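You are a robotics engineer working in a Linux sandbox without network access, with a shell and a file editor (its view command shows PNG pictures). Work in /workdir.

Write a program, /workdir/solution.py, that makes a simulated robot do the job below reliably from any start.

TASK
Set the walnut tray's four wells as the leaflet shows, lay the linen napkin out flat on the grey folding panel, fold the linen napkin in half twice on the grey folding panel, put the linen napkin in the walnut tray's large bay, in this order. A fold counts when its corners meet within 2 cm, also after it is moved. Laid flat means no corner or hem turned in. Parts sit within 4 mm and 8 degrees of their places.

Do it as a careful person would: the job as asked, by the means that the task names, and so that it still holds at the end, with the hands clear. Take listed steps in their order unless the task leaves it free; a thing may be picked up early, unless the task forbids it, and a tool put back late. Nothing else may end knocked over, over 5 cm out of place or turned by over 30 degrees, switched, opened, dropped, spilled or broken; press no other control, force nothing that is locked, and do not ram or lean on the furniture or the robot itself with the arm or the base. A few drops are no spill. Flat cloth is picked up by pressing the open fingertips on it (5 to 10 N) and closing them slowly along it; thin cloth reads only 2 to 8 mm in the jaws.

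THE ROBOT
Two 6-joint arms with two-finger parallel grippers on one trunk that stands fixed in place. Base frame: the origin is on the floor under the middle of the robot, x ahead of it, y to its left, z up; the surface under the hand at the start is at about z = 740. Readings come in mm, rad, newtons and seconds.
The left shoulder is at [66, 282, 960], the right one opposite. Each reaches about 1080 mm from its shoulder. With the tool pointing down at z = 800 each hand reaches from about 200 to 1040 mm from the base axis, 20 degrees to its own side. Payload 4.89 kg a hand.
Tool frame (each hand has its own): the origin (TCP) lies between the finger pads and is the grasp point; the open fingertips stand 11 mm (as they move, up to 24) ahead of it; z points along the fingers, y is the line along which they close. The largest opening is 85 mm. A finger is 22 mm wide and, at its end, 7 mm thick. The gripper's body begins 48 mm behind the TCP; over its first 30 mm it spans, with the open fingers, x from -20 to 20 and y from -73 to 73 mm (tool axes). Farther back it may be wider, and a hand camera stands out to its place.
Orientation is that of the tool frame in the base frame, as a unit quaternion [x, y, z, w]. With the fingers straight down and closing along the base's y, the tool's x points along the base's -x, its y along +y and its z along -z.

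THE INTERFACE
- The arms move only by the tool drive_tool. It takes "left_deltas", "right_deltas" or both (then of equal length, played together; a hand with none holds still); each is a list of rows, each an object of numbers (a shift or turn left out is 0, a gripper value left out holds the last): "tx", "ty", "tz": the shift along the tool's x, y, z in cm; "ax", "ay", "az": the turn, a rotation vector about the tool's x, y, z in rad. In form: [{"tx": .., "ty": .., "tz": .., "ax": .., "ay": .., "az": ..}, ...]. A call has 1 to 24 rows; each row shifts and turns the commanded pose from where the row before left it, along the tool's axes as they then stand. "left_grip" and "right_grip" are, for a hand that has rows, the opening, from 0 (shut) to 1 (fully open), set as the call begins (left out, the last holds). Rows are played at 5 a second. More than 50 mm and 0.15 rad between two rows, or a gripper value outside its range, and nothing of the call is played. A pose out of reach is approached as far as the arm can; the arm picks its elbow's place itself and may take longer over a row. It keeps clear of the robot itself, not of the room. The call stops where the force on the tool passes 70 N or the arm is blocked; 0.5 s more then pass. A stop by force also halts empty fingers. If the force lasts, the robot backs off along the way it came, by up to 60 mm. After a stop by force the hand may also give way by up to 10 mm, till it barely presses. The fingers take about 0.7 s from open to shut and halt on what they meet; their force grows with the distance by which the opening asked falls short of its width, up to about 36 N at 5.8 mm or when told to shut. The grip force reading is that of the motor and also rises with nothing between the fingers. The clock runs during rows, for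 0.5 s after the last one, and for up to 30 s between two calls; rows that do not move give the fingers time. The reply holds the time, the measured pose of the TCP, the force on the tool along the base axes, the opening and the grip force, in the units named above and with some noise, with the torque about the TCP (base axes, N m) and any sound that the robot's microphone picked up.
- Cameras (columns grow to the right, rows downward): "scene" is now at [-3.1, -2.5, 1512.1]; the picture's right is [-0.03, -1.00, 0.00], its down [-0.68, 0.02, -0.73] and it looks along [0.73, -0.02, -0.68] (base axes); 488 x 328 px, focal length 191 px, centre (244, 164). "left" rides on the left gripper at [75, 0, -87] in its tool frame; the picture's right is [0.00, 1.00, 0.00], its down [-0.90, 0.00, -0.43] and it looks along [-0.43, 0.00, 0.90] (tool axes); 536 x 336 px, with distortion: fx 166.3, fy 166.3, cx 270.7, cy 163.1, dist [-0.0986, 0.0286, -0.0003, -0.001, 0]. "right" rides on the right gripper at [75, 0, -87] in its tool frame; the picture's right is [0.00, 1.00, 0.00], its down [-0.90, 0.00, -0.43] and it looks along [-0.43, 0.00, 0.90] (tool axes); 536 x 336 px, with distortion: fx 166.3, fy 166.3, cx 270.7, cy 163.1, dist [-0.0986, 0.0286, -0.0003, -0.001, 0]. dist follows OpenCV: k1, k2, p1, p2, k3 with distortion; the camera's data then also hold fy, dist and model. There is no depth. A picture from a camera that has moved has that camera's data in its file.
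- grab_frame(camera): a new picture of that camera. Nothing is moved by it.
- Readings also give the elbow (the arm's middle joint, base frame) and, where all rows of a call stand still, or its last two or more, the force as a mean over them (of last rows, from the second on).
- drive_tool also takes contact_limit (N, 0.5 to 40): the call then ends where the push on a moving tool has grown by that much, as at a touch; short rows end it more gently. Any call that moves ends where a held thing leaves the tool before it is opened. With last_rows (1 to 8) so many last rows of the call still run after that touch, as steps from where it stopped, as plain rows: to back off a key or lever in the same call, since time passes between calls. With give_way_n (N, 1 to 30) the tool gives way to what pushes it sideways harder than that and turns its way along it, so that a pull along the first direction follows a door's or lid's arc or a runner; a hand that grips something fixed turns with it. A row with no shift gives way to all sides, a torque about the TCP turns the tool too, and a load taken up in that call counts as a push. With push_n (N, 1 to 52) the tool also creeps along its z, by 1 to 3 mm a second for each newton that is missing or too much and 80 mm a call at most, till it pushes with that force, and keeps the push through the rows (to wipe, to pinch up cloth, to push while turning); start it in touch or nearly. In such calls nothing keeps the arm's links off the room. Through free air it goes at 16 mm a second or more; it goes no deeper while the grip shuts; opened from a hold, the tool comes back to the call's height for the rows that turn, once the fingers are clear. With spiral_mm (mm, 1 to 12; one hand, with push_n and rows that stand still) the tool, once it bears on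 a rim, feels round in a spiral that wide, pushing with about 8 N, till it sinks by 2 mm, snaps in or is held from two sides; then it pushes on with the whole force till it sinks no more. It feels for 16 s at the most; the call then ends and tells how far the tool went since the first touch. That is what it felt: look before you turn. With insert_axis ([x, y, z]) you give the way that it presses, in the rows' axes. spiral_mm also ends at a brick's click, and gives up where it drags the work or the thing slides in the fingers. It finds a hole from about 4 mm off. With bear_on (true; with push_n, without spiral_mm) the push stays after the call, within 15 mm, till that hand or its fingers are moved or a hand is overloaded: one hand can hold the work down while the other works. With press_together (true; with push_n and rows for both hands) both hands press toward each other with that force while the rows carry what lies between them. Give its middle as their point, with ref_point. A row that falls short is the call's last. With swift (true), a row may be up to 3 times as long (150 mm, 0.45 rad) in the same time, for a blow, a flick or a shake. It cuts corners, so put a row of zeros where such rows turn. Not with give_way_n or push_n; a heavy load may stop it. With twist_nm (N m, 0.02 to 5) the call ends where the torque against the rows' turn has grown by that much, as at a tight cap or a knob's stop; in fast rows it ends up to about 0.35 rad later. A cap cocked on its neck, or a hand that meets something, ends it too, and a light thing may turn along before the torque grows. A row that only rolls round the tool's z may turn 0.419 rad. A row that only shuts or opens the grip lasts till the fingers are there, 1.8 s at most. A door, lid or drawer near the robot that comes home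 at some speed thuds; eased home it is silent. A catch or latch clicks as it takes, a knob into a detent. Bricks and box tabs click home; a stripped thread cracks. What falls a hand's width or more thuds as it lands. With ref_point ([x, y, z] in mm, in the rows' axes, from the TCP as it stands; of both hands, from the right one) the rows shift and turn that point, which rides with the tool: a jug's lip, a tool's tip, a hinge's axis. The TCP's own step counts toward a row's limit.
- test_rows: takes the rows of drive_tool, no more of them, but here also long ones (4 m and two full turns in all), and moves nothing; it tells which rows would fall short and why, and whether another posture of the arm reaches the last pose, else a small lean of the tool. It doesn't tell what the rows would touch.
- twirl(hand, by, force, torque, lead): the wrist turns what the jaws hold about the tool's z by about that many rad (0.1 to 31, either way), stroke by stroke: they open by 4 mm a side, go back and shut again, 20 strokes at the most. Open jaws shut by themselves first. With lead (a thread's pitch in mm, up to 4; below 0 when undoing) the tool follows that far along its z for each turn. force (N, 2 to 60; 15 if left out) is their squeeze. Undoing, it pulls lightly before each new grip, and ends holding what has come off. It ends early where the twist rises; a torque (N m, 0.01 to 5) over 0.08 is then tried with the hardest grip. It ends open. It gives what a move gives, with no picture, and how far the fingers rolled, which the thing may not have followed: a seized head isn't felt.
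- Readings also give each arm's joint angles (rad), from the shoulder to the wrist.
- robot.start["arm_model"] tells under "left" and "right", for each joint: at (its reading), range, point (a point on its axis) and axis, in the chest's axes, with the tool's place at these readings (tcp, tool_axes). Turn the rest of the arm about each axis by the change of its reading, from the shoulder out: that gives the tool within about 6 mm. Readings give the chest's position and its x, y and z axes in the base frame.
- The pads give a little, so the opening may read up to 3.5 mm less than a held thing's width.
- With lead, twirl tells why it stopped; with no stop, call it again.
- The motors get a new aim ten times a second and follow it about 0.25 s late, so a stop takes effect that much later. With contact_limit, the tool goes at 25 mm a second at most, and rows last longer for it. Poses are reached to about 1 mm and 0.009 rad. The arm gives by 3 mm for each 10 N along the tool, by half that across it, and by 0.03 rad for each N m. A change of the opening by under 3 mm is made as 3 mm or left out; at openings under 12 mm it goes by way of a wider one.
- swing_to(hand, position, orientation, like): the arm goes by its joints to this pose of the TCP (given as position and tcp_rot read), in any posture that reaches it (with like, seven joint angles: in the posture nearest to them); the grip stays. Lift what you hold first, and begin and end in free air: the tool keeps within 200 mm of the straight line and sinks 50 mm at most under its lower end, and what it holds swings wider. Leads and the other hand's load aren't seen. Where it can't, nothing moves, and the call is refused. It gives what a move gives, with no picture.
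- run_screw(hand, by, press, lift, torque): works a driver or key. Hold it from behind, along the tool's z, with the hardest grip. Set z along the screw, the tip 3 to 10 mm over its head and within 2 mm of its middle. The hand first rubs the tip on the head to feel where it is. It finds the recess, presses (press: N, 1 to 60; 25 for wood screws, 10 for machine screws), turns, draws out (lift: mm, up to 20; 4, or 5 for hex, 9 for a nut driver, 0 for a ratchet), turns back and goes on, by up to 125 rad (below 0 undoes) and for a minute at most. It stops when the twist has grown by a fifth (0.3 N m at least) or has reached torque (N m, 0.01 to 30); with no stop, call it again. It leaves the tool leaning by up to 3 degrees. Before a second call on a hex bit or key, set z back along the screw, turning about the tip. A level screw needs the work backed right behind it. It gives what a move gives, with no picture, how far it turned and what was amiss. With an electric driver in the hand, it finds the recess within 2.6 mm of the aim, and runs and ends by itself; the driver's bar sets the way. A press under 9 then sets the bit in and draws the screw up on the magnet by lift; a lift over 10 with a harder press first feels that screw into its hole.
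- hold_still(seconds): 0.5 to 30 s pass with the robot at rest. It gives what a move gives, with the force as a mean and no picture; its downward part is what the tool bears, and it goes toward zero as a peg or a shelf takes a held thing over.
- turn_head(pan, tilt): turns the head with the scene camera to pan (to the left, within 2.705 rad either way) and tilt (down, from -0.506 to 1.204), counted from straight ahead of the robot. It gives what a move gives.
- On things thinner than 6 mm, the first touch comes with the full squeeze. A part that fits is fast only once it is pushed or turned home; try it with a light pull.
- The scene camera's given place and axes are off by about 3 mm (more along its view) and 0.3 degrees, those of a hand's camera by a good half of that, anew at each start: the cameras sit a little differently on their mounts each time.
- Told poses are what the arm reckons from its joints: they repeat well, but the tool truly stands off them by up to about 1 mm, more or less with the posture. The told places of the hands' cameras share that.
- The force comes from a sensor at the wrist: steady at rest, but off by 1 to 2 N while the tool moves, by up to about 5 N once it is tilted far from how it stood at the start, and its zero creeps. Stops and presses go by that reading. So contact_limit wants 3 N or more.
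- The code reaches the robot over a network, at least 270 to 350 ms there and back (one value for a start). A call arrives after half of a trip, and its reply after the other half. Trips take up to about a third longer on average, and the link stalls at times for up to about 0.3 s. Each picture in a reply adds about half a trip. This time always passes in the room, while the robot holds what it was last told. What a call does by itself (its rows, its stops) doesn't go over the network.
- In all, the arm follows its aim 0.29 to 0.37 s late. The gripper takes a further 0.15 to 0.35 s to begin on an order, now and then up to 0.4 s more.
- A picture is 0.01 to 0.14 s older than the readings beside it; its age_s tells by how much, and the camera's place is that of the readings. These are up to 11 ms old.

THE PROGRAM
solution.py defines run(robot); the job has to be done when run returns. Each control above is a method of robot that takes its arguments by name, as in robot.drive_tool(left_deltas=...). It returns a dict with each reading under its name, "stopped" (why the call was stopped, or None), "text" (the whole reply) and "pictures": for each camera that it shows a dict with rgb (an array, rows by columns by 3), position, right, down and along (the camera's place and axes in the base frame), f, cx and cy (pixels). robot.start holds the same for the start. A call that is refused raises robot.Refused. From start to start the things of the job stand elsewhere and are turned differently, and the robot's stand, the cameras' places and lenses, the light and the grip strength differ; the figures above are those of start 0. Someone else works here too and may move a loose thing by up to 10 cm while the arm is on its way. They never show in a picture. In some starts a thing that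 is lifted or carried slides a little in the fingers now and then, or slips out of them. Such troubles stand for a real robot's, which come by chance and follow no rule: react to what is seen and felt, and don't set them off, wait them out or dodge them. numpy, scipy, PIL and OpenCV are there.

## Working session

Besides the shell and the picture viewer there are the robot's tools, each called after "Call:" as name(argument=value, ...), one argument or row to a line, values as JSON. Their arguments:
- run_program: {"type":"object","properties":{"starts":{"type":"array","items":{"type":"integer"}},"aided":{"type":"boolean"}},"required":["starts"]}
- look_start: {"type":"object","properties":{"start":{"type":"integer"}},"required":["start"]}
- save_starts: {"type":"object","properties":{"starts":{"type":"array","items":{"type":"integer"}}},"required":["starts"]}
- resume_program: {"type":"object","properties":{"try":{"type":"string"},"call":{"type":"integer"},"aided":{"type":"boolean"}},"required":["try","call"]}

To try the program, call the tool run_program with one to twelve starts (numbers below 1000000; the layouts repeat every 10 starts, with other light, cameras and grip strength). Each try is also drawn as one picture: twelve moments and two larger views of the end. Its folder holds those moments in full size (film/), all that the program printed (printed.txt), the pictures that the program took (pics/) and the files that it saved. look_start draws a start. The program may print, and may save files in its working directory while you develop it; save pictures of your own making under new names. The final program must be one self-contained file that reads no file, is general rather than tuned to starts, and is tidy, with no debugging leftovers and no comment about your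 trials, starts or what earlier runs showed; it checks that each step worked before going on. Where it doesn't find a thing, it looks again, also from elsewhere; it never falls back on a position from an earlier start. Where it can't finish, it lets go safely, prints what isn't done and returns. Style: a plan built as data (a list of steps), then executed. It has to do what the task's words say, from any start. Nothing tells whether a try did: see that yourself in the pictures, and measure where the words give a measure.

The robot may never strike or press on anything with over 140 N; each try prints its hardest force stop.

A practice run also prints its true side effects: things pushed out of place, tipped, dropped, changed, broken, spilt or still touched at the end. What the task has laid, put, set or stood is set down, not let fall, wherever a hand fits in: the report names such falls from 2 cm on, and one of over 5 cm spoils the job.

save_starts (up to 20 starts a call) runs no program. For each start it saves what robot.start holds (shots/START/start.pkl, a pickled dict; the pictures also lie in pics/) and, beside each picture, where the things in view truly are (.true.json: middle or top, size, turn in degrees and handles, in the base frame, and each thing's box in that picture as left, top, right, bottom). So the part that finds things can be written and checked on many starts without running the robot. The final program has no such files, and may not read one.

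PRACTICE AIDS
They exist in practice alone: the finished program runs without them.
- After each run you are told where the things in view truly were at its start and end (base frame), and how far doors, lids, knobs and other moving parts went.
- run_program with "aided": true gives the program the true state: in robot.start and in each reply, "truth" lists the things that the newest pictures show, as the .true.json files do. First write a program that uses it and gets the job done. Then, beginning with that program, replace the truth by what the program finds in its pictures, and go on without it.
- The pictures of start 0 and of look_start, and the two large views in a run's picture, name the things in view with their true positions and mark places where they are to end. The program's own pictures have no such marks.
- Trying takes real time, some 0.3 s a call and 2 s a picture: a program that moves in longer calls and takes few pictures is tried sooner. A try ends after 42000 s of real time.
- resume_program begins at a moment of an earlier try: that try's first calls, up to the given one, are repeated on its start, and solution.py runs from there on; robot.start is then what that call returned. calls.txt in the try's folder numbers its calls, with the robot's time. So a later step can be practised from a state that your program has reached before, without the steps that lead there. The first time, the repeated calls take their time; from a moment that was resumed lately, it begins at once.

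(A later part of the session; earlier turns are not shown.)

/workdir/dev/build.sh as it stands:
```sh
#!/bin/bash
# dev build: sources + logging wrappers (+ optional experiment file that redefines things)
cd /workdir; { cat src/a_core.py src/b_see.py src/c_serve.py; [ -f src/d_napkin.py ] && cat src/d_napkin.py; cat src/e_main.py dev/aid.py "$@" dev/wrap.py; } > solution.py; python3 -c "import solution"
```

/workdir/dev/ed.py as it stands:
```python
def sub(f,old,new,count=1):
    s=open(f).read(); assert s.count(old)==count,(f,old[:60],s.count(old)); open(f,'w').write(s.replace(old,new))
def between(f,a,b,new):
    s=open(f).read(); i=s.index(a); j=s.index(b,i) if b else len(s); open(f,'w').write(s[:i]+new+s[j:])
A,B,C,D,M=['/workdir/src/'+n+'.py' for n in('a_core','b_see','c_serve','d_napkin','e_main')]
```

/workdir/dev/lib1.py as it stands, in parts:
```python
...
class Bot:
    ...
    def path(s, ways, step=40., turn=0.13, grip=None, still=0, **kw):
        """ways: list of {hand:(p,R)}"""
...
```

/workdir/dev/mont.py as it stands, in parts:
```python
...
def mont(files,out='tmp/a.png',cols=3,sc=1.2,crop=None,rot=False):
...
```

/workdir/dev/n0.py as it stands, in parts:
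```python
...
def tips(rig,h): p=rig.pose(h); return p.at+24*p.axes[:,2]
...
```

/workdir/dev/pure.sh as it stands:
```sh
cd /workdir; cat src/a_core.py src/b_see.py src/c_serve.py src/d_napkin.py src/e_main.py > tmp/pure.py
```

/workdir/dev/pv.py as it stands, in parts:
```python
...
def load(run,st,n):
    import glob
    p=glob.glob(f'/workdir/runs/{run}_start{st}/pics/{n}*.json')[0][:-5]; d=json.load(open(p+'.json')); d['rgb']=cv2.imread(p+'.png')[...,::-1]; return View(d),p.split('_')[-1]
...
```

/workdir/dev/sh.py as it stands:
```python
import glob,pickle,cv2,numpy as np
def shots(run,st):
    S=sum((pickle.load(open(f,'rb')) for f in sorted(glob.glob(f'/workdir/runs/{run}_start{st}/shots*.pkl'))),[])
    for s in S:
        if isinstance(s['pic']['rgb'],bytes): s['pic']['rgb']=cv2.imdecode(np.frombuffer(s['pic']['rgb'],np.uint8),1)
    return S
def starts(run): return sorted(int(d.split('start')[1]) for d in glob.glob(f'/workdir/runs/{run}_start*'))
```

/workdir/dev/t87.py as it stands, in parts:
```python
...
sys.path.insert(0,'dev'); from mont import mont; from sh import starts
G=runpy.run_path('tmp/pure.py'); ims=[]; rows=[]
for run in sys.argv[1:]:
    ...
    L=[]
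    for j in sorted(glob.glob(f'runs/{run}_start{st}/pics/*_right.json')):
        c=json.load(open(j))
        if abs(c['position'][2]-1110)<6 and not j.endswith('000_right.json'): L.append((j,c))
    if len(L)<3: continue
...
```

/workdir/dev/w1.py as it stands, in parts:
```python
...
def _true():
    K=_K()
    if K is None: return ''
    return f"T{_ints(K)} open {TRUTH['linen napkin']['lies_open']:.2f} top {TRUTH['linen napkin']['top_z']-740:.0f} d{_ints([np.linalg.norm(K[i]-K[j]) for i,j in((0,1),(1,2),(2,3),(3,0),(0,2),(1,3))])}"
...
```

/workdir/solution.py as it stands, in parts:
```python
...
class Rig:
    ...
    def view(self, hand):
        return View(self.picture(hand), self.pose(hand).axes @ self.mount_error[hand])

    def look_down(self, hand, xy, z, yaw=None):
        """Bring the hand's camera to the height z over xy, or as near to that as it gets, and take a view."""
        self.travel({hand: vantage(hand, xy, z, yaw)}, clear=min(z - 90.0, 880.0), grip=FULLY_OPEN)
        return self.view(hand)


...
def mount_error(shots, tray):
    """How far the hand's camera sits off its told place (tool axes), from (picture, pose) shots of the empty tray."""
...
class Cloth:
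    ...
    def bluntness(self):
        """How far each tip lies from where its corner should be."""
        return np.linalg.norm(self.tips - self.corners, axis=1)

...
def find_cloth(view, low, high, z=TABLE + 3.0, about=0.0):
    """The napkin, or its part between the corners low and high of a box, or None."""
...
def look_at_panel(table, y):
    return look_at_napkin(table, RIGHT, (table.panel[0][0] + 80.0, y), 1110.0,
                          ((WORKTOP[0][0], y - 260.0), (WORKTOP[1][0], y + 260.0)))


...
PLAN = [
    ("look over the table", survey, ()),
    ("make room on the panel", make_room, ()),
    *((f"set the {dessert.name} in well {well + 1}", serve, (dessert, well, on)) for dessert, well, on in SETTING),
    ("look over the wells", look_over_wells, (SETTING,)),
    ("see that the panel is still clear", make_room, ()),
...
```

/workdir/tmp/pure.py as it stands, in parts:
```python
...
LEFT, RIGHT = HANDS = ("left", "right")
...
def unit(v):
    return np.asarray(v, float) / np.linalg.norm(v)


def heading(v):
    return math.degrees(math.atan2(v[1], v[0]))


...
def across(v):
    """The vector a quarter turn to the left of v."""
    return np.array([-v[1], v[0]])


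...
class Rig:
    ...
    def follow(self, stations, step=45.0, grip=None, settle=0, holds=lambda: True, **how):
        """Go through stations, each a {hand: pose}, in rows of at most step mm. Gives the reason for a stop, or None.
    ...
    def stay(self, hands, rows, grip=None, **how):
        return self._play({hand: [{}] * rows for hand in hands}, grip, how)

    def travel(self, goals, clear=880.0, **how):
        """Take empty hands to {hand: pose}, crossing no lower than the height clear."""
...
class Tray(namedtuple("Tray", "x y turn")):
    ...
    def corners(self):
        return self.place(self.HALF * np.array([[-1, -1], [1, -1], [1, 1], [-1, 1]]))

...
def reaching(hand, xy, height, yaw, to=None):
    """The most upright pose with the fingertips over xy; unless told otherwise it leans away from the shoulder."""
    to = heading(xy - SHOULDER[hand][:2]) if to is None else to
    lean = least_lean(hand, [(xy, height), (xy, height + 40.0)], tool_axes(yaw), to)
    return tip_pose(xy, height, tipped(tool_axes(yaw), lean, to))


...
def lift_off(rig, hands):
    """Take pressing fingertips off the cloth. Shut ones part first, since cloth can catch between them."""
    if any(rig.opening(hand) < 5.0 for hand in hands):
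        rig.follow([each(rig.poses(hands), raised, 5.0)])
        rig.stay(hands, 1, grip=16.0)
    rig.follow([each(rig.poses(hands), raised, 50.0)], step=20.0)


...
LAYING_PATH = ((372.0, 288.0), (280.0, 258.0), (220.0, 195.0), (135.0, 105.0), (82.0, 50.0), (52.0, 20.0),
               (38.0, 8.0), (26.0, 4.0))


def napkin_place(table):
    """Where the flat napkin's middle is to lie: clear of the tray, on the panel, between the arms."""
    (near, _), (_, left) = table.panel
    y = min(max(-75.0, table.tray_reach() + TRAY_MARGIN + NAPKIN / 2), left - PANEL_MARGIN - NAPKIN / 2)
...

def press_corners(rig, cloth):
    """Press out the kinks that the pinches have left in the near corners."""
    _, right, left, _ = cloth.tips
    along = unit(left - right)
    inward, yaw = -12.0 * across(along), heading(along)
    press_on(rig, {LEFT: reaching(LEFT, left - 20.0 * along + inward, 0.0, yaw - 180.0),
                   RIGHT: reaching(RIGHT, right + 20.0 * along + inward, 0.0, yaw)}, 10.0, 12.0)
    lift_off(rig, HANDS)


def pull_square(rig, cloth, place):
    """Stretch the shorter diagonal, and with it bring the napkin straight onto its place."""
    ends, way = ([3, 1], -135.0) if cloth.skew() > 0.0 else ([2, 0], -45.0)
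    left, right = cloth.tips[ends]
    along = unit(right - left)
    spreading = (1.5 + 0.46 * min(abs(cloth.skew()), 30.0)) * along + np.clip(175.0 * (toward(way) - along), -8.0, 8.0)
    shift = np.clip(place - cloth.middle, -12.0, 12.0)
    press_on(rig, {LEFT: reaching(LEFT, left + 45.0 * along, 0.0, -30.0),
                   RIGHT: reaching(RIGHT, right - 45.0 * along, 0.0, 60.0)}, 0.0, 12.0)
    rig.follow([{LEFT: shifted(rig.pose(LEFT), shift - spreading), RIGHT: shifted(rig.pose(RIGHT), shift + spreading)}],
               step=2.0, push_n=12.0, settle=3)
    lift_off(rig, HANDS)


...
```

View /workdir/tmp/a.png

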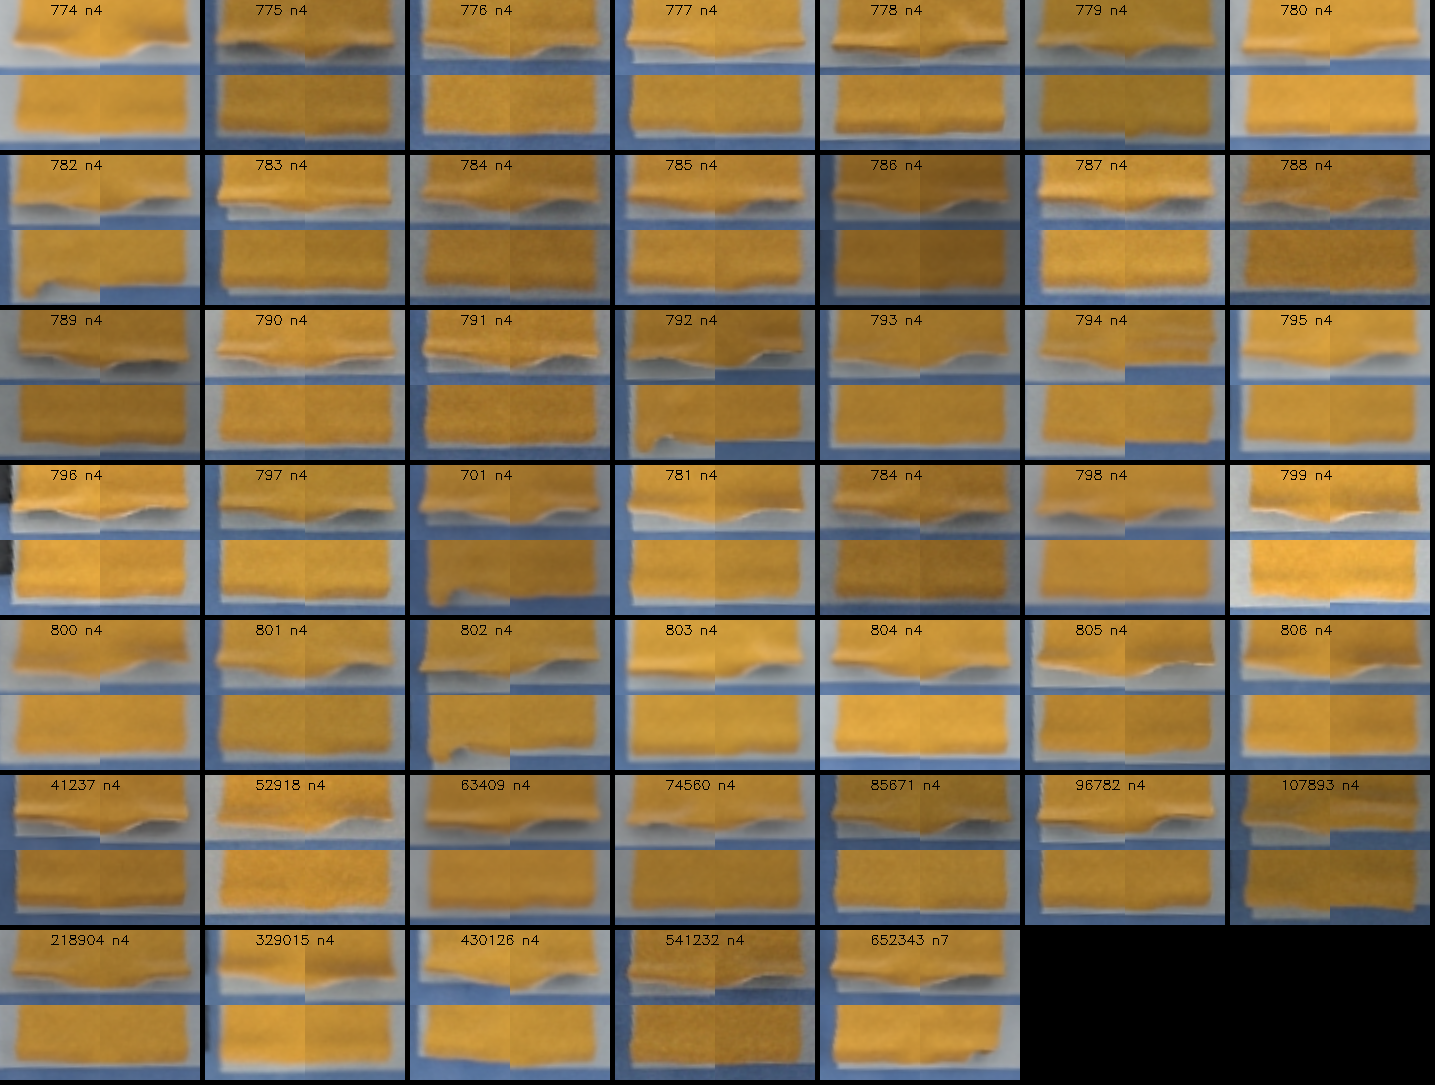

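```bash
cd /workdir; for f in w2 w3 w4; do echo "## $f"; cat dev/$f.py | cut -c1-220 | head -40; done; for r in 051 052 053; do echo "## $r"; cut -c1-260 runs/${r}_start753/log.txt | head -30; done
```

```text
## w2

import random
_liw=look_into_well
def look_into_well(table,*a):
    r=_liw(table,*a); t=TRUTH['walnut tray']; T=Tray(*t['centre'][:2],t['yaw']); x=TRUTH['fluted cake']
    log('STATE z',x['centre'][2],'tilt',x['tilt'],'seen',table.tray.local(table.places[CAKE])-Tray.WELLS[2],'slant',table.tray.local(r.slant+table.tray[:2])); return r
def trial(table):
    rig=table.rig; rnd=random.Random(layout())
    for k in range(7):
        xy=table.tray.place(Tray.WELLS[2]); yaw,lean=well_approach(table.tray,CAKE,2)
        if TRUTH['fluted cake']['tilt']>2: log('UNDETECTED'); return
        held=pick_up(table,RIGHT,CAKE,Sighting(table.places[CAKE],Tray.FLOOR,False),yaw,lean,True)
        if not held: continue
        off=rnd.uniform(2.3,4.5)*toward(yaw+rnd.choice([0,180,180,rnd.uniform(0,360)])); log('off',table.tray.local(xy+off)-Tray.WELLS[2])
        c=carry(table,held,xy+70*across(toward(table.tray.turn)),yaw); c=c and carry(table,c,xy+off,yaw+(rnd.uniform(-14,14) if lean==0 else 0))
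        if not c: let_go(table,RIGHT,CAKE); return
        set_down(table,c,xy+off,Tray.FLOOR)
        log('settle',settle(table,CAKE,2,Tray.FLOOR))
PLAN[:]=[PLAN[0],PLAN[3],PLAN[4],('trial',trial,())]
## w3

def setup(table):
    rig=table.rig; rig.travel({hand: vantage(hand, np.array(SURVEY_SPOTS[hand][0]), 1135.0) for hand in HANDS})
    views=[rig.view(h) for h in HANDS]; p=np.array(TRUTH['grey folding panel'].get('top') or TRUTH['grey folding panel']['centre'])[:2]
    table.panel=(p-210,p+210); table.seek_tray()
    for d,w,_ in SETTING: table.places[d]=table.tray.place(Tray.WELLS[w]); table.served.append(d)
    look_at_panel(table,napkin_place(table)[1])
take_near_corners=take_far_corners
PLAN[:]=[('setup',setup,()),*PLAN[9:13]]
## w4

def snap(rig,tag):
    rig.view(LEFT); SHOTS[-1]['tag']=tag; rig.view(RIGHT); SHOTS[-1]['tag']=tag; log(tag,_true())
def exp(table):
    rig=table.rig; v=rig.view(LEFT); y=v.origin[1]
    corner=find_cloth(v,(WORKTOP[0][0],y-320),(1160,y+320)).near_corners()[0]
    start=corner.tip+INSET*corner.inward; places=[start,np.array([start[0],120.]),np.array([820.,0.])]
    rig.travel({RIGHT:vantage(RIGHT,np.array([790.,-170.]),950.)})
    turn=TURN*(45-heading(corner.inward)); s=np.cumsum([0,gap(*places[:2]),gap(*places[1:])]); s/=s[-1]
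    poses=[reaching(LEFT,xy,0.,-60.-turn+turn*k) for xy,k in zip(places,s)]
    press_on(rig,{LEFT:poses[0]},0.,9.)
    sunk=rig.pose(LEFT).at[2]-poses[0].at[2]
    rig.move(LEFT,*(raised(p,sunk) for p in poses[1:]),step=15.,push_n=9.,settle=2); snap(rig,'dragged')
    lift_off(rig,[LEFT]); snap(rig,'lifted')
    rig.look_down(LEFT,np.array([770.,130.]),1040.)
PLAN[:]=[('exp',exp,())]
## 051
452    pic#0 left exp
452 (858.0 164.7) (0.9 0.3) T[[973,112,741],[855,163,742],[1002,404,778],[1095,357,741]] open 0.44 top 42 d[129,285,111,274,296,309]
466    pic#1 left snap
466    pic#2 right snap
466 pressed (896.7 176.9 765.2) 0.0 (0.2 0.3 9.2) T[[973,112,741],[855,163,742],[1002,404,778],[1095,357,741]] open 0.44 top 42 d[129,285,111,274,296,309]
471    pic#3 left snap
471    pic#4 right snap
471 dragged (819.9 0.9 765.3) 0.0 (1.5 1.6 8.5) T[[977,53,743],[787,-7,761],[829,274,741],[996,303,741]] open 0.57 top 34 d[200,285,169,251,266,374]
473    pic#5 left snap
473    pic#6 right snap
473 up5 (818.4 1.1 765.6) 0.0 (0.7 0.2 0.5) T[[976,53,743],[786,-7,762],[829,274,741],[996,303,741]] open 0.57 top 34 d[200,285,169,251,265,375]
476    pic#7 left snap
476    pic#8 right snap
476 parted (819.3 0.7 765.7) 16.0 (0.9 0.0 1.6) T[[974,51,743],[787,-29,758],[829,274,741],[996,302,741]] open 0.59 top 34 d[204,306,169,252,266,392]
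478    pic#9 left snap
478    pic#10 right snap
478 lifted (818.5 1.1 815.2) 16.0 (0.4 -0.3 -0.6) T[[974,51,743],[792,-30,757],[829,274,741],[996,302,741]] open 0.60 top 34 d[200,307,169,252,266,390]
483    pic#11 left exp
483    pic#12 left snap
483    pic#13 right snap
483 away (845.2 129.0 953.4) 84.8 (0.3 -0.5 -0.8) T[[974,51,743],[792,-30,757],[829,274,741],[996,302,741]] open 0.60 top 34 d[200,307,169,252,266,390]
## 052
452    pic#0 left exp
470    pic#1 left snap
470    pic#2 right snap
470 dragged T[[977,55,742],[802,-28,761],[823,280,741],[988,321,741]] open 0.63 top 32 d[195,309,170,266,273,396]
476    pic#3 left snap
476    pic#4 right snap
476 lifted T[[973,51,742],[797,-36,741],[820,275,741],[984,318,741]] open 0.63 top 34 d[196,312,170,267,271,400]
481    pic#5 left exp
## 053
452    pic#0 left exp
470    pic#1 left snap
470    pic#2 right snap
470 dragged T[[979,56,741],[804,-17,743],[831,294,741],[1008,328,741]] open 0.65 top 32 d[190,312,180,274,280,401]
476    pic#3 left snap
476    pic#4 right snap
476 lifted T[[978,56,741],[803,-20,742],[829,292,741],[1005,326,741]] open 0.65 top 32 d[191,313,179,271,279,401]
481    pic#5 left exp
```

```bash
cd /workdir && cat > dev/t88.py <<'E'
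import sys,glob,json,runpy,numpy as np,cv2
sys.path.insert(0,'dev'); from mont import mont; from sh import starts
G=runpy.run_path('tmp/pure.py'); ims=[]
for run,st,k in(('057',782,2),('063',792,2),('064',802,2),('064',701,2),('065',652343,1),('064',804,2)):
    L=[]
    for j in sorted(glob.glob(f'runs/{run}_start{st}/pics/*_right.json')):
        c=json.load(open(j))
        if abs(c['position'][2]-1110)<6 and not j.endswith('000_right.json'): L.append((j,c))
    for j,c in L[:3]:
        c['rgb']=cv2.imread(j[:-5]+'.png')[...,::-1]; v=G['View'](c); y=v.origin[1]
        cl=G['find_cloth'](v,(520,y-260),(1060,y+260),743.0)
        if j==L[0][0]: p=cl.corners[k]; tip=cl.tips[k]
        a0,a1=(25,-75) if k==2 else (75,-25)
        X,Y=np.meshgrid(p[0]+np.arange(50,-20,-.4),p[1]+np.arange(a0,a1,-.4),indexing='ij')
        im=np.ascontiguousarray(np.nan_to_num(G['sample'](v,np.stack([X,Y,X*0+742],-1))).clip(0,255).astype(np.uint8)[...,::-1])
        if j==L[0][0]:
            cy=tip[1]+(-20 if k==2 else 20); px=lambda x,y:(int((p[1]+a0-y)/.4),int((p[0]+50-x)/.4))
            for x0 in(0,17): cv2.rectangle(im,px(tip[0]+x0,cy-11),px(tip[0]+x0+7,cy+11),(255,0,0))
        cv2.putText(im,f'{st} {j[-14:-11]}',(4,14),0,.45,(0,0,0),1); ims.append(im)
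mont(ims,cols=6,sc=1)
E
python3 dev/t88.py; cat dev/aid.py dev/wrap.py | cut -c1-200
```

```text
# ---------------------------------------------------------------- dev helpers
import pickle,sys,traceback
SHOTS=[]; TRUTH={}; LOG=[]
def _take(T):
    T=T.get('things') if isinstance(T,dict) else T
    for t in T or []: TRUTH[t['name']]=t
def _picture(self,camera):
    r=self.robot.grab_frame(camera=camera); _take(r.get('truth'))
    f=sys._getframe(1); names=[]
    while f and len(names)<4: names.append(f.f_code.co_name); f=f.f_back
    tag=[n for n in names if n not in('view','look_down','<genexpr>','<listcomp>','<dictcomp>','w')][0]
    SHOTS.append(dict(tag=tag,t=self.readings['clock'],cam=camera,pic=r['pictures'][camera],truth=dict(TRUTH),pose=tuple(self.pose(camera)) if camera!='scene' else None,err=self.mount_error.get(camera
    log(f'   pic#{len(SHOTS)-1}',camera,tag)
    return r['pictures'][camera]
Rig.picture=_picture
def fmt(x):
    if isinstance(x,Dessert): return x.name[:4]
    if isinstance(x,(float,np.floating)): return f'{x:.1f}'
    if isinstance(x,(tuple,list,np.ndarray)): return '('+' '.join(fmt(y) for y in x)+')' if len(x)<9 else '..'
    if isinstance(x,dict): return '{'+' '.join(f'{k}:{fmt(v)}' for k,v in x.items())+'}'
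    return str(x) if isinstance(x,(str,int,bool,np.bool_,np.integer,type(None))) else ''
RIG=[]
def log(*a): LOG.append((f"{RIG[0].readings['clock']:.0f} " if RIG else '')+' '.join(fmt(x) for x in a))
_init=Rig.__init__
def _i(self,robot): _init(self,robot); RIG[:]=[self]; _take(robot.start.get('truth'))
Rig.__init__=_i
_play=Rig._play
def _p(self,rows,grip,how):
    s=_play(self,rows,grip,how)
    if s and not('contact_limit' in how and 'left the tool' not in s and 'block' not in s): log('   STOP',s[:90])
    return s
Rig._play=_p
def traced(*names):
    G=globals()
    for n in names:
        def mk(f,n):
            def w(*a,**k):
                r=f(*a,**k); rd=RIG[0].readings
                log(n,*[x for x in a if isinstance(x,(str,Dessert))],'->',r,*([(rd['left_opening'],rd['left_gripper_force'],rd['right_opening'],rd['right_gripper_force'])] if n in('pick_up','pinch') e
                return r
            return w
        if n in G: G[n]=mk(G[n],n)
def dump():
    for s in SHOTS: s['pic']=dict(s['pic'],rgb=cv2.imencode('.png',np.asarray(s['pic']['rgb']))[1].tobytes())
    [pickle.dump(SHOTS[i:i+45],open(f'shots{i//45}.pkl','wb')) for i in range(0,len(SHOTS),45)]; open('log.txt','w').write('\n'.join(LOG)+'\n'); SHOTS.clear()
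def layout():
    return {92:0,-48:1,147:2,-165:3,103:4,164:5,-95:6,-41:7,109:8,113:9}[int(round(TRUTH['walnut tray']['yaw']))]
def top(v,x0,x1,y0,y1,z=740,res=1.):
    X,Y=np.meshgrid(np.arange(x1,x0,-res),np.arange(y1,y0,-res),indexing='ij')
    uv=v.pixels(np.stack([X,Y,X*0+z],-1)).astype(np.float32)
    return cv2.remap(v.rgb,uv[...,0],uv[...,1],cv2.INTER_CUBIC).clip(0,255).astype(np.uint8)

traced('sight','pick_up','set_down','look_into_well','best_rim_hold','slide_tray','mount_error','find_tray','pinch')
_ts=Tray.shows_in
def _t(self,view):
    r=_ts(self,view)
    if not r: log('tray_stands False')
    return r
Tray.shows_in=_t
_carry=carry
def carry(table,held,*a,**k):
    r=_carry(table,held,*a,**k); log('carry',r is not None,table.rig.opening(held.hand),table.rig.squeeze(held.hand)); return r
_run=run
def run(robot):
    try: _run(robot)
    except Exception: print(traceback.format_exc()[-500:])
    finally: dump()
```

View /workdir/tmp/a.png

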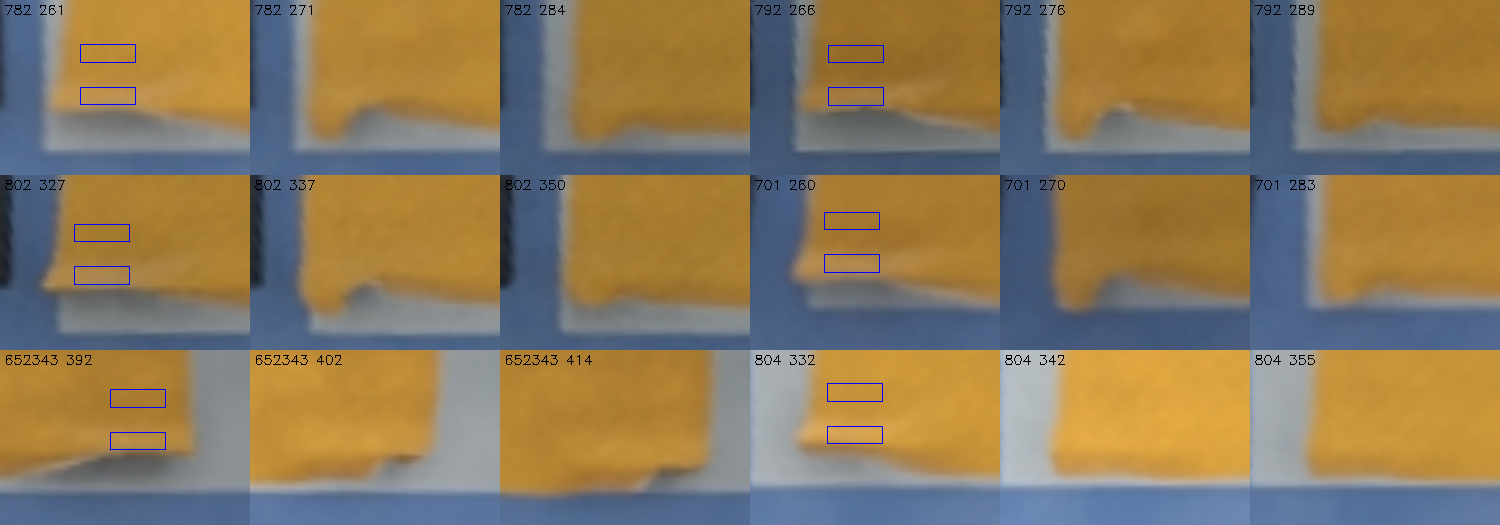

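```bash
cd /workdir && for s in 760 761 762 763 764 765 766 772; do grep -A1 "look_at_panel lay_out" runs/056_start$s/log.txt | grep -v "^--" | head -4 | sed -E 's/ cor .*//; s/ d\[.*//; s/look_at_panel lay_out//' | tr '\n' '|' | tr -s ' ' | sed -E 's/\[\[[-0-9,]+\],/[/g; s/,\[[-0-9,]+\]\]/]/g'; echo; done
```

```text
474 tips [[636,-223],[638,90]]|474 T[[634,-221,741],[635,89,741]] open 0.95 top 14|493 tips [[626,-221],[628,88]]|493 T[[623,-222,741],[625,89,741]] open 0.97 top 6|
441 tips [[639,-305],[637,5]]|441 T[[635,-302,741],[635,7,742]] open 0.96 top 13|460 tips [[630,-302],[630,5]]|460 T[[627,-303,741],[628,7,741]] open 0.97 top 12|
397 tips [[639,-305],[638,6]]|397 T[[635,-301,741],[633,9,741]] open 0.96 top 13|416 tips [[629,-302],[630,5]]|416 T[[625,-303,741],[626,8,741]] open 0.97 top 8|
548 tips [[640,-203],[635,108]]|548 T[[637,-201,742],[631,110,741]] open 0.97 top 14|567 tips [[629,-200],[628,106]]|567 T[[627,-202,741],[626,110,741]] open 0.97 top 9|
444 tips [[637,-228],[638,86]]|444 T[[636,-224,741],[635,86,741]] open 0.96 top 14|464 tips [[626,-224],[630,84]]|464 T[[624,-226,741],[628,86,741]] open 0.96 top 8|
404 tips [[640,-310],[638,2]]|404 T[[636,-306,742],[635,3,741]] open 0.96 top 13|423 tips [[630,-306],[631,1]]|423 T[[627,-307,741],[629,4,741]] open 0.97 top 10|
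423 tips [[636,-305],[638,5]]|423 T[[634,-303,741],[634,6,741]] open 0.95 top 14|441 tips [[625,-301],[626,1]]|441 T[[624,-303,741],[623,2,742]] open 0.96 top 9|
425 tips [[640,-305],[638,5]]|425 T[[637,-302,741],[635,7,741]] open 0.96 top 12|444 tips [[632,-303],[630,5]]|444 T[[629,-304,741],[627,7,741]] open 0.97 top 8|
```

```bash
cd /workdir && python3 - <<'E'
import sys; sys.path.insert(0,'dev')
from ed import *
between(D,'def press_corners(','def pull_square(','''def press_corners(rig, cloth):
    """Press out the ridges that the pinches have left in the near corners."""
    _, right, left, _ = cloth.tips
    along = unit(left - right)
    inward, yaw = -across(along), heading(along)
    stations = [{LEFT: reaching(LEFT, left - 20.0 * along + inset * inward, height, yaw - 180.0),
                 RIGHT: reaching(RIGHT, right + 20.0 * along + inset * inward, height, yaw)}
                for inset, height in PRESSING_PATH]
    rig.travel(stations[0], grip=10.0, clear=845.0)
    rig.follow(stations[1:], step=3.0, contact_limit=12.0)
    rig.stay(HANDS, 6, push_n=12.0)
    lift_off(rig, HANDS)


''')
sub(D,'''               (38.0, 8.0), (26.0, 4.0))
''','''               (38.0, 8.0), (26.0, 4.0))

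# The way of the fingertips onto a ridge along the hem as (distance from the hem, height): they tip it inward first,
# so that the hem slides out from under it.
PRESSING_PATH = ((9.0, 30.0), (9.0, 15.0), (15.0, 9.0), (17.0, 5.0), (11.0, 4.0))
''')
E
cat > dev/t89.py <<'E'
import sys,glob,json,runpy,numpy as np,cv2
G=runpy.run_path('tmp/pure.py')
CAM=np.array([[0,1,0],[-.9,0,-.43],[-.43,0,.9]]); CAM/=np.linalg.norm(CAM,axis=1)[:,None]
for d in sys.argv[1:]:
    P=[]
    for j in sorted(glob.glob(f'runs/{d}/pics/0[01]*_right.json'))[1:]:
        c=json.load(open(j)); c['rgb']=cv2.imread(j[:-5]+'.png')[...,::-1]; P.append(c)
    i=[k for k,c in enumerate(P) if c['position'][2]<1000][0]; tray=G['find_tray'](G['View'](P[i-1]))
    print(d,G['mount_error']([(c,G['Pose'](None,np.array([c['right'],c['down'],c['along']]).T@CAM)) for c in P[i:i+2]],tray).round(1).tolist())
E
python3 dev/t89.py 065_start652343 064_start802 063_start792 064_start701
```

```text
065_start652343 [0.0, 0.1, 2.9]
064_start802 [-2.5, 1.4, 2.2]
063_start792 [-2.2, -0.7, -1.7]
064_start701 [-2.8, 0.6, 3.2]
```

```bash
cd /workdir && cp solution.py tmp/sol_063.py && cat > dev/w8.py <<'E'

def exp(table):
    rig=table.rig; rig.mount_error[RIGHT]=np.array(ERR); v=rig.view(RIGHT); y=v.origin[1]
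    p=np.array(TRUTH['grey folding panel'].get('top') or TRUTH['grey folding panel']['centre'])[:2]; table.panel=(p-210,p+210)
    cloth=find_cloth(v,(520,y-260),(1060,y+260)); print(cloth.bluntness().round(),_true())
    press_corners(rig,cloth); cloth=look_at_panel(table,y); print(cloth.bluntness().round(),_true())
    rig.look_down(RIGHT,np.array([640.,y]),930.)
PLAN[:]=[('exp',exp,())]
E
echo "ERR=(0.0,0.1,2.9)" > tmp/err.py; bash dev/build.sh dev/w1.py tmp/err.py dev/w8.py
```

```text
(no output)
```

Call:
resume_program(
  try="065_start652343",
  call=392,
  aided=true,
)

```text
start 652343: the program ran to its end; ended at 720 s after 15 calls; force stops 0; side effects: none; picture: runs/066_start652343/film.png
truly, at the start (base frame, mm): walnut tray middle [772.0, -373.0, 748.0], turned -165.0 degrees; espresso tumbler middle [630.0, 159.0, 773.0], turned -65.0 degrees; mousse glass middle [868.0, 385.0, 766.0], turned -80.0 degrees; fluted cake middle [795.0, 299.0, 765.0], turned -19.0 degrees; pistachio macaron middle [800.0, 197.0, 756.0], turned 2.0 degrees; raspberry macaron middle [770.0, 423.0, 751.0], turned -126.0 degrees; linen napkin middle [999.0, 253.0, 750.0], its own corners [[973.0, 112.0, 741.0], [855.0, 163.0, 742.0], [1002.0, 404.0, 778.0], [1095.0, 357.0, 741.0]], 44% lying open; grey folding panel top [830.0, -100.0, 740.0], turned 0.0 degrees; walnut tray's large bay top [782.0, -410.0, 747.0], turned -165.0 degrees; slate platter middle [715.0, 230.0, 742.0], turned -90.0 degrees
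truly, at the end (base frame, mm): walnut tray middle [771.0, -411.0, 748.0], turned -165.0 degrees; espresso tumbler middle [831.0, -272.0, 775.0], turned -64.0 degrees; mousse glass middle [768.0, -289.0, 773.0], turned -80.0 degrees; fluted cake middle [708.0, -305.0, 767.0], turned -19.0 degrees; pistachio macaron middle [649.0, -322.0, 758.0], turned 3.0 degrees; raspberry macaron middle [649.0, -321.0, 781.0], turned -125.0 degrees; linen napkin middle [771.0, -56.0, 741.0], its own corners [[915.0, -214.0, 748.0], [612.0, -196.0, 747.0], [625.0, 106.0, 741.0], [935.0, 92.0, 741.0]], 97% lying open; grey folding panel top [830.0, -100.0, 740.0], turned 0.0 degrees; walnut tray's large bay top [781.0, -448.0, 747.0], turned -165.0 degrees; slate platter middle [728.0, 229.0, 742.0], turned -90.0 degrees
[24. 16.  4. 13.] T[[915,-214,748],[612,-195,746],[625,106,741],[935,92,741]] open 0.97 top 8 d[304,301,310,307,432,432]
[ 4. 12.  0.  1.] T[[915,-214,748],[612,-196,747],[625,106,741],[935,92,741]] open 0.97 top 8 d[304,302,310,307,432,433]
All steps are done.
```

```bash
cd /workdir && cat > dev/pc.py <<'E'
import sys,glob
d='runs/'+sys.argv[1]; C=[l.split() for l in open(d+'/calls.txt') if 'grab_frame' in l]; P=sorted(p.split('/')[-1] for p in glob.glob(d+'/pics/*.png') if '/000_' not in p); assert len(C)==len(P),(len(C),len(P))
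for c,p in zip(C,P):
    if str(int(p[:3])) in sys.argv[2:]: print(sys.argv[1],p,'call',c[0],c[1],'s')
E
python3 dev/pc.py 065_start652343 392 402 414 475; python3 dev/pc.py 064_start806 8 14 17 20 23 25 35; python3 dev/pc.py 064_start802 327; python3 dev/pc.py 063_start792 266; sed -n 10,26p runs/064_start806/calls.txt | tr '\n' ';'
```

```text
065_start652343 392_right.png call 345 582.2 s
065_start652343 402_right.png call 354 601.2 s
065_start652343 414_right.png call 366 627.4 s
065_start652343 475_right.png call 423 768.4 s
064_start806 008_right.png call 7 8.0 s
064_start806 014_right.png call 11 17.5 s
064_start806 017_right.png call 13 23.1 s
064_start806 020_right.png call 16 26.9 s
064_start806 023_right.png call 18 29.9 s
064_start806 025_right.png call 20 32.6 s
064_start806 035_right.png call 27 48.1 s
064_start802 327_right.png call 284 505.3 s
063_start792 266_right.png call 226 411.9 s
10 17.2 s drive_tool;11 17.5 s grab_frame;12 22.7 s drive_tool;13 23.1 s grab_frame;14 24.6 s drive_tool;15 26.6 s drive_tool;16 26.9 s grab_frame;17 29.6 s drive_tool;18 29.9 s grab_frame;19 32.2 s drive_tool;20 32.6 s grab_frame;21 34.5 s drive_tool;22 36.8 s drive_tool;23 42.0 s drive_tool;24 44.3 s drive_tool;25 45.8 s drive_tool;26 47.7 s drive_tool;
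```

Call:
resume_program(
  try="065_start652343",
  call=345,
  aided=true,
)

```text
start 652343: the program ran to its end; ended at 610 s after 14 calls; force stops 0; side effects: none; picture: runs/067_start652343/film.png
truly, at the start (base frame, mm): walnut tray middle [772.0, -373.0, 748.0], turned -165.0 degrees; espresso tumbler middle [630.0, 159.0, 773.0], turned -65.0 degrees; mousse glass middle [868.0, 385.0, 766.0], turned -80.0 degrees; fluted cake middle [795.0, 299.0, 765.0], turned -19.0 degrees; pistachio macaron middle [800.0, 197.0, 756.0], turned 2.0 degrees; raspberry macaron middle [770.0, 423.0, 751.0], turned -126.0 degrees; linen napkin middle [999.0, 253.0, 750.0], its own corners [[973.0, 112.0, 741.0], [855.0, 163.0, 742.0], [1002.0, 404.0, 778.0], [1095.0, 357.0, 741.0]], 44% lying open; grey folding panel top [830.0, -100.0, 740.0], turned 0.0 degrees; walnut tray's large bay top [782.0, -410.0, 747.0], turned -165.0 degrees; slate platter middle [715.0, 230.0, 742.0], turned -90.0 degrees
truly, at the end (base frame, mm): walnut tray middle [771.0, -411.0, 748.0], turned -165.0 degrees; espresso tumbler middle [831.0, -272.0, 775.0], turned -64.0 degrees; mousse glass middle [768.0, -289.0, 773.0], turned -80.0 degrees; fluted cake middle [708.0, -305.0, 767.0], turned -19.0 degrees; pistachio macaron middle [649.0, -322.0, 758.0], turned 3.0 degrees; raspberry macaron middle [649.0, -321.0, 781.0], turned -125.0 degrees; linen napkin middle [780.0, -47.0, 741.0], its own corners [[932.0, -203.0, 748.0], [624.0, -200.0, 741.0], [625.0, 113.0, 741.0], [933.0, 101.0, 741.0]], 97% lying open; grey folding panel top [830.0, -100.0, 740.0], turned 0.0 degrees; walnut tray's large bay top [781.0, -448.0, 747.0], turned -165.0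 degrees; slate platter middle [728.0, 229.0, 742.0], turned -90.0 degrees
[ 6. 10. 11.  7.] T[[932,-203,748],[638,-199,742],[632,112,741],[933,101,741]] open 0.96 top 15 d[294,311,301,304,435,421]
[5. 4. 1. 6.] T[[932,-203,748],[624,-200,741],[625,113,741],[933,101,741]] open 0.97 top 8 d[308,313,308,304,441,431]
All steps are done.
```

```bash
cd /workdir && python3 -c "
import sys; sys.path.insert(0,'dev')
from sh import *; from mont import mont
S=shots('067',652343)
mont([np.ascontiguousarray(S[-1]['pic']['rgb'][40:200,...,::-1])],cols=1,sc=2.4)
"; bash dev/pure.sh; python3 dev/names.py
```

```text
unused ['run'] ['run']
table missing set()
rig missing set()
long []
```

View /workdir/tmp/a.png

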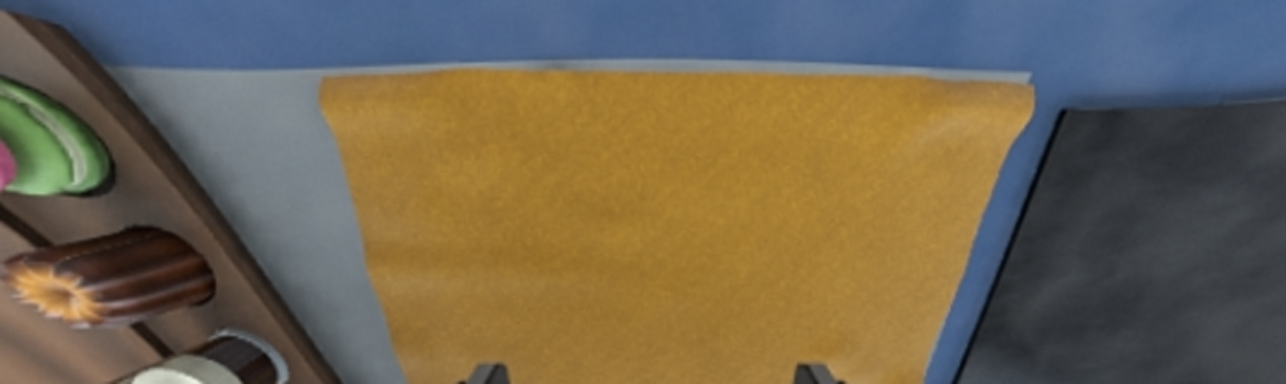

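```bash
cd /workdir && echo "ERR=(-2.5,1.4,2.2)" > tmp/err.py; bash dev/build.sh dev/w1.py tmp/err.py dev/w8.py; python3 - <<'E'
import glob,json,numpy as np
d='runs/065_start107893'; C=[l.split() for l in open(d+'/calls.txt') if 'grab_frame' in l]; P=sorted(p for p in glob.glob(d+'/pics/*.json') if '/000_' not in p and 'true' not in p)
print(' | '.join(f"{p.split('/')[-1][:5]} {float(c[1]):.0f}s {np.round(json.load(open(p))['position']).astype(int).tolist()}".replace(', ',',') for c,p in zip(C,P)))
E
```

```text
004_l 7s [705,200,1134] | 006_r 9s [750,-440,1136] | 008_r 11s [750,-441,1135] | 011_r 15s [735,-260,936] | 014_r 21s [735,-260,936] | 017_r 26s [834,-509,881] | 026_r 41s [749,-440,1135] | 028_r 44s [739,-297,936] | 032_r 51s [632,160,935] | 035_r 53s [558,139,918] | 046_r 69s [741,-221,910] | 056_r 83s [830,-272,935] | 059_l 86s [866,383,934] | 061_l 89s [794,386,910] | 087_r 127s [739,-44,936] | 089_r 130s [666,-65,910] | 106_r 149s [738,-44,935] | 108_r 151s [766,3,936] | 110_r 154s [694,-14,911] | 121_r 169s [678,-240,902] | 130_r 182s [768,-288,935] | 132_l 186s [789,297,934] | 134_l 188s [721,300,905] | 156_r 224s [740,-44,936] | 159_r 226s [667,-65,901] | 169_r 240s [616,-256,895] | 177_r 253s [708,-302,936] | 180_l 256s [796,199,935] | 182_l 258s [726,198,886] | 209_r 300s [741,-46,938] | 211_r 304s [664,-64,882] | 253_r 357s [558,-272,893] | 261_r 370s [647,-318,935] | 263_r 372s [648,-320,935] | 266_r 374s [574,-338,892] | 319_r 447s [739,-295,936] | 321_r 450s [740,-45,936] | 323_r 454s [666,-61,882] | 370_r 515s [559,-269,892] | 378_r 528s [650,-318,935] | 380_l 531s [767,420,934] | 382_l 533s [695,423,880] | 435_r 609s [739,-44,934] | 437_r 612s [666,-66,882] | 462_r 646s [560,-271,894] | 470_r 658s [651,-319,935] | 472_r 660s [830,-272,937] | 474_r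 662s [768,-287,935] | 477_r 664s [708,-303,936] | 479_r 666s [649,-321,935] | 483_l 673s [830,237,1038] | 493_l 694s [784,81,1039] | 512_r 739s [701,-54,1110] | 521_r 758s [701,-52,1111] | 534_r 783s [701,-52,1111] | 550_r 824s [702,-49,1111] | 552_r 826s [621,-90,1022] | 562_r 852s [620,-43,1022] | 573_r 876s [620,-43,1022] | 579_r 895s [706,-200,919] | 588_r 912s [682,-35,1020] | 599_r 940s [619,-34,1021] | 615_r 972s [718,-415,1133] | 622_r 989s [761,-445,1040] | 624_r 992s [832,-272,936] | 626_r 996s [768,-287,936] | 628_r 998s [708,-302,935] | 630_r 1000s [649,-320,936]
```

Call:
resume_program(
  try="064_start802",
  call=284,
  aided=true,
)

```text
start 802: the program ran to its end; ended at 533 s after 14 calls; force stops 0; side effects: none; picture: runs/068_start802/film.png
truly, at the start (base frame, mm): walnut tray middle [864.0, -445.0, 748.0], turned 147.0 degrees; espresso tumbler middle [759.0, 170.0, 773.0], turned -72.0 degrees; mousse glass middle [687.0, 55.0, 771.0], turned -111.0 degrees; fluted cake middle [657.0, 146.0, 765.0], turned 28.0 degrees; pistachio macaron middle [782.0, 32.0, 756.0], turned -172.0 degrees; raspberry macaron middle [762.0, 287.0, 751.0], turned -29.0 degrees; linen napkin middle [960.0, 204.0, 749.0], its own corners [[986.0, 64.0, 741.0], [855.0, 73.0, 743.0], [875.0, 351.0, 741.0], [1062.0, 333.0, 741.0]], 47% lying open; grey folding panel top [830.0, -200.0, 740.0], turned 0.0 degrees; walnut tray's large bay top [844.0, -476.0, 747.0], turned 147.0 degrees; slate platter middle [717.0, 128.0, 742.0], turned -89.0 degrees
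truly, at the end (base frame, mm): walnut tray middle [866.0, -529.0, 748.0], turned 146.0 degrees; espresso tumbler middle [1009.0, -483.0, 775.0], turned -79.0 degrees; mousse glass middle [956.0, -446.0, 773.0], turned -105.0 degrees; fluted cake middle [906.0, -413.0, 767.0], turned 28.0 degrees; pistachio macaron middle [854.0, -378.0, 758.0], turned -172.0 degrees; raspberry macaron middle [854.0, -379.0, 781.0], turned -29.0 degrees; linen napkin middle [783.0, -147.0, 741.0], its own corners [[937.0, -305.0, 748.0], [631.0, -300.0, 741.0], [626.0, 11.0, 741.0], [935.0, 1.0, 741.0]], 97% lying open; grey folding panel top [830.0, -200.0, 740.0], turned 0.0 degrees; walnut tray's large bay top [845.0, -561.0, 747.0], turned 146.0 degrees; slate platter middle [733.0, 129.0, 742.0], turned -90.0 degrees
[ 2. 15.  8.  4.] T[[937,-305,748],[639,-298,741],[637,11,741],[935,1,741]] open 0.95 top 14 d[298,309,298,306,436,421]
[4. 5. 2. 3.] T[[937,-305,748],[631,-300,741],[626,11,741],[935,1,741]] open 0.97 top 8 d[306,311,309,306,443,428]
All steps are done.
```

```bash
cd /workdir && python3 -c "
import sys; sys.path.insert(0,'dev')
from sh import *; from mont import mont
S=shots('068',802)
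mont([np.ascontiguousarray(S[-1]['pic']['rgb'][...,::-1])]+['runs/065_start107893/pics/%s_right.png'%n for n in('087','089','106','261','263')],cols=3,sc=.95)
"; awk '$1>=186 && $1<=235' runs/065_start107893/calls.txt | awk '{printf "%s%s ", $2, ($4=="grab_frame"?"P":"")}'
```

```text
317.0 318.1 319.3 321.1 322.5 323.7 324.8 326.0 327.3 328.7 329.9 331.1 332.2 333.6 335.2 336.3 337.5 338.7 340.3 341.9 343.0 344.2 345.4 346.9 348.3 349.5 350.7 351.9 353.0 356.6 357.0P 359.1 360.8 362.1 364.3 366.1 367.7 369.8 370.1P 371.5 371.9P 373.6 373.9P 376.1 377.7 379.3 380.5 381.6 382.8 384.7 
```

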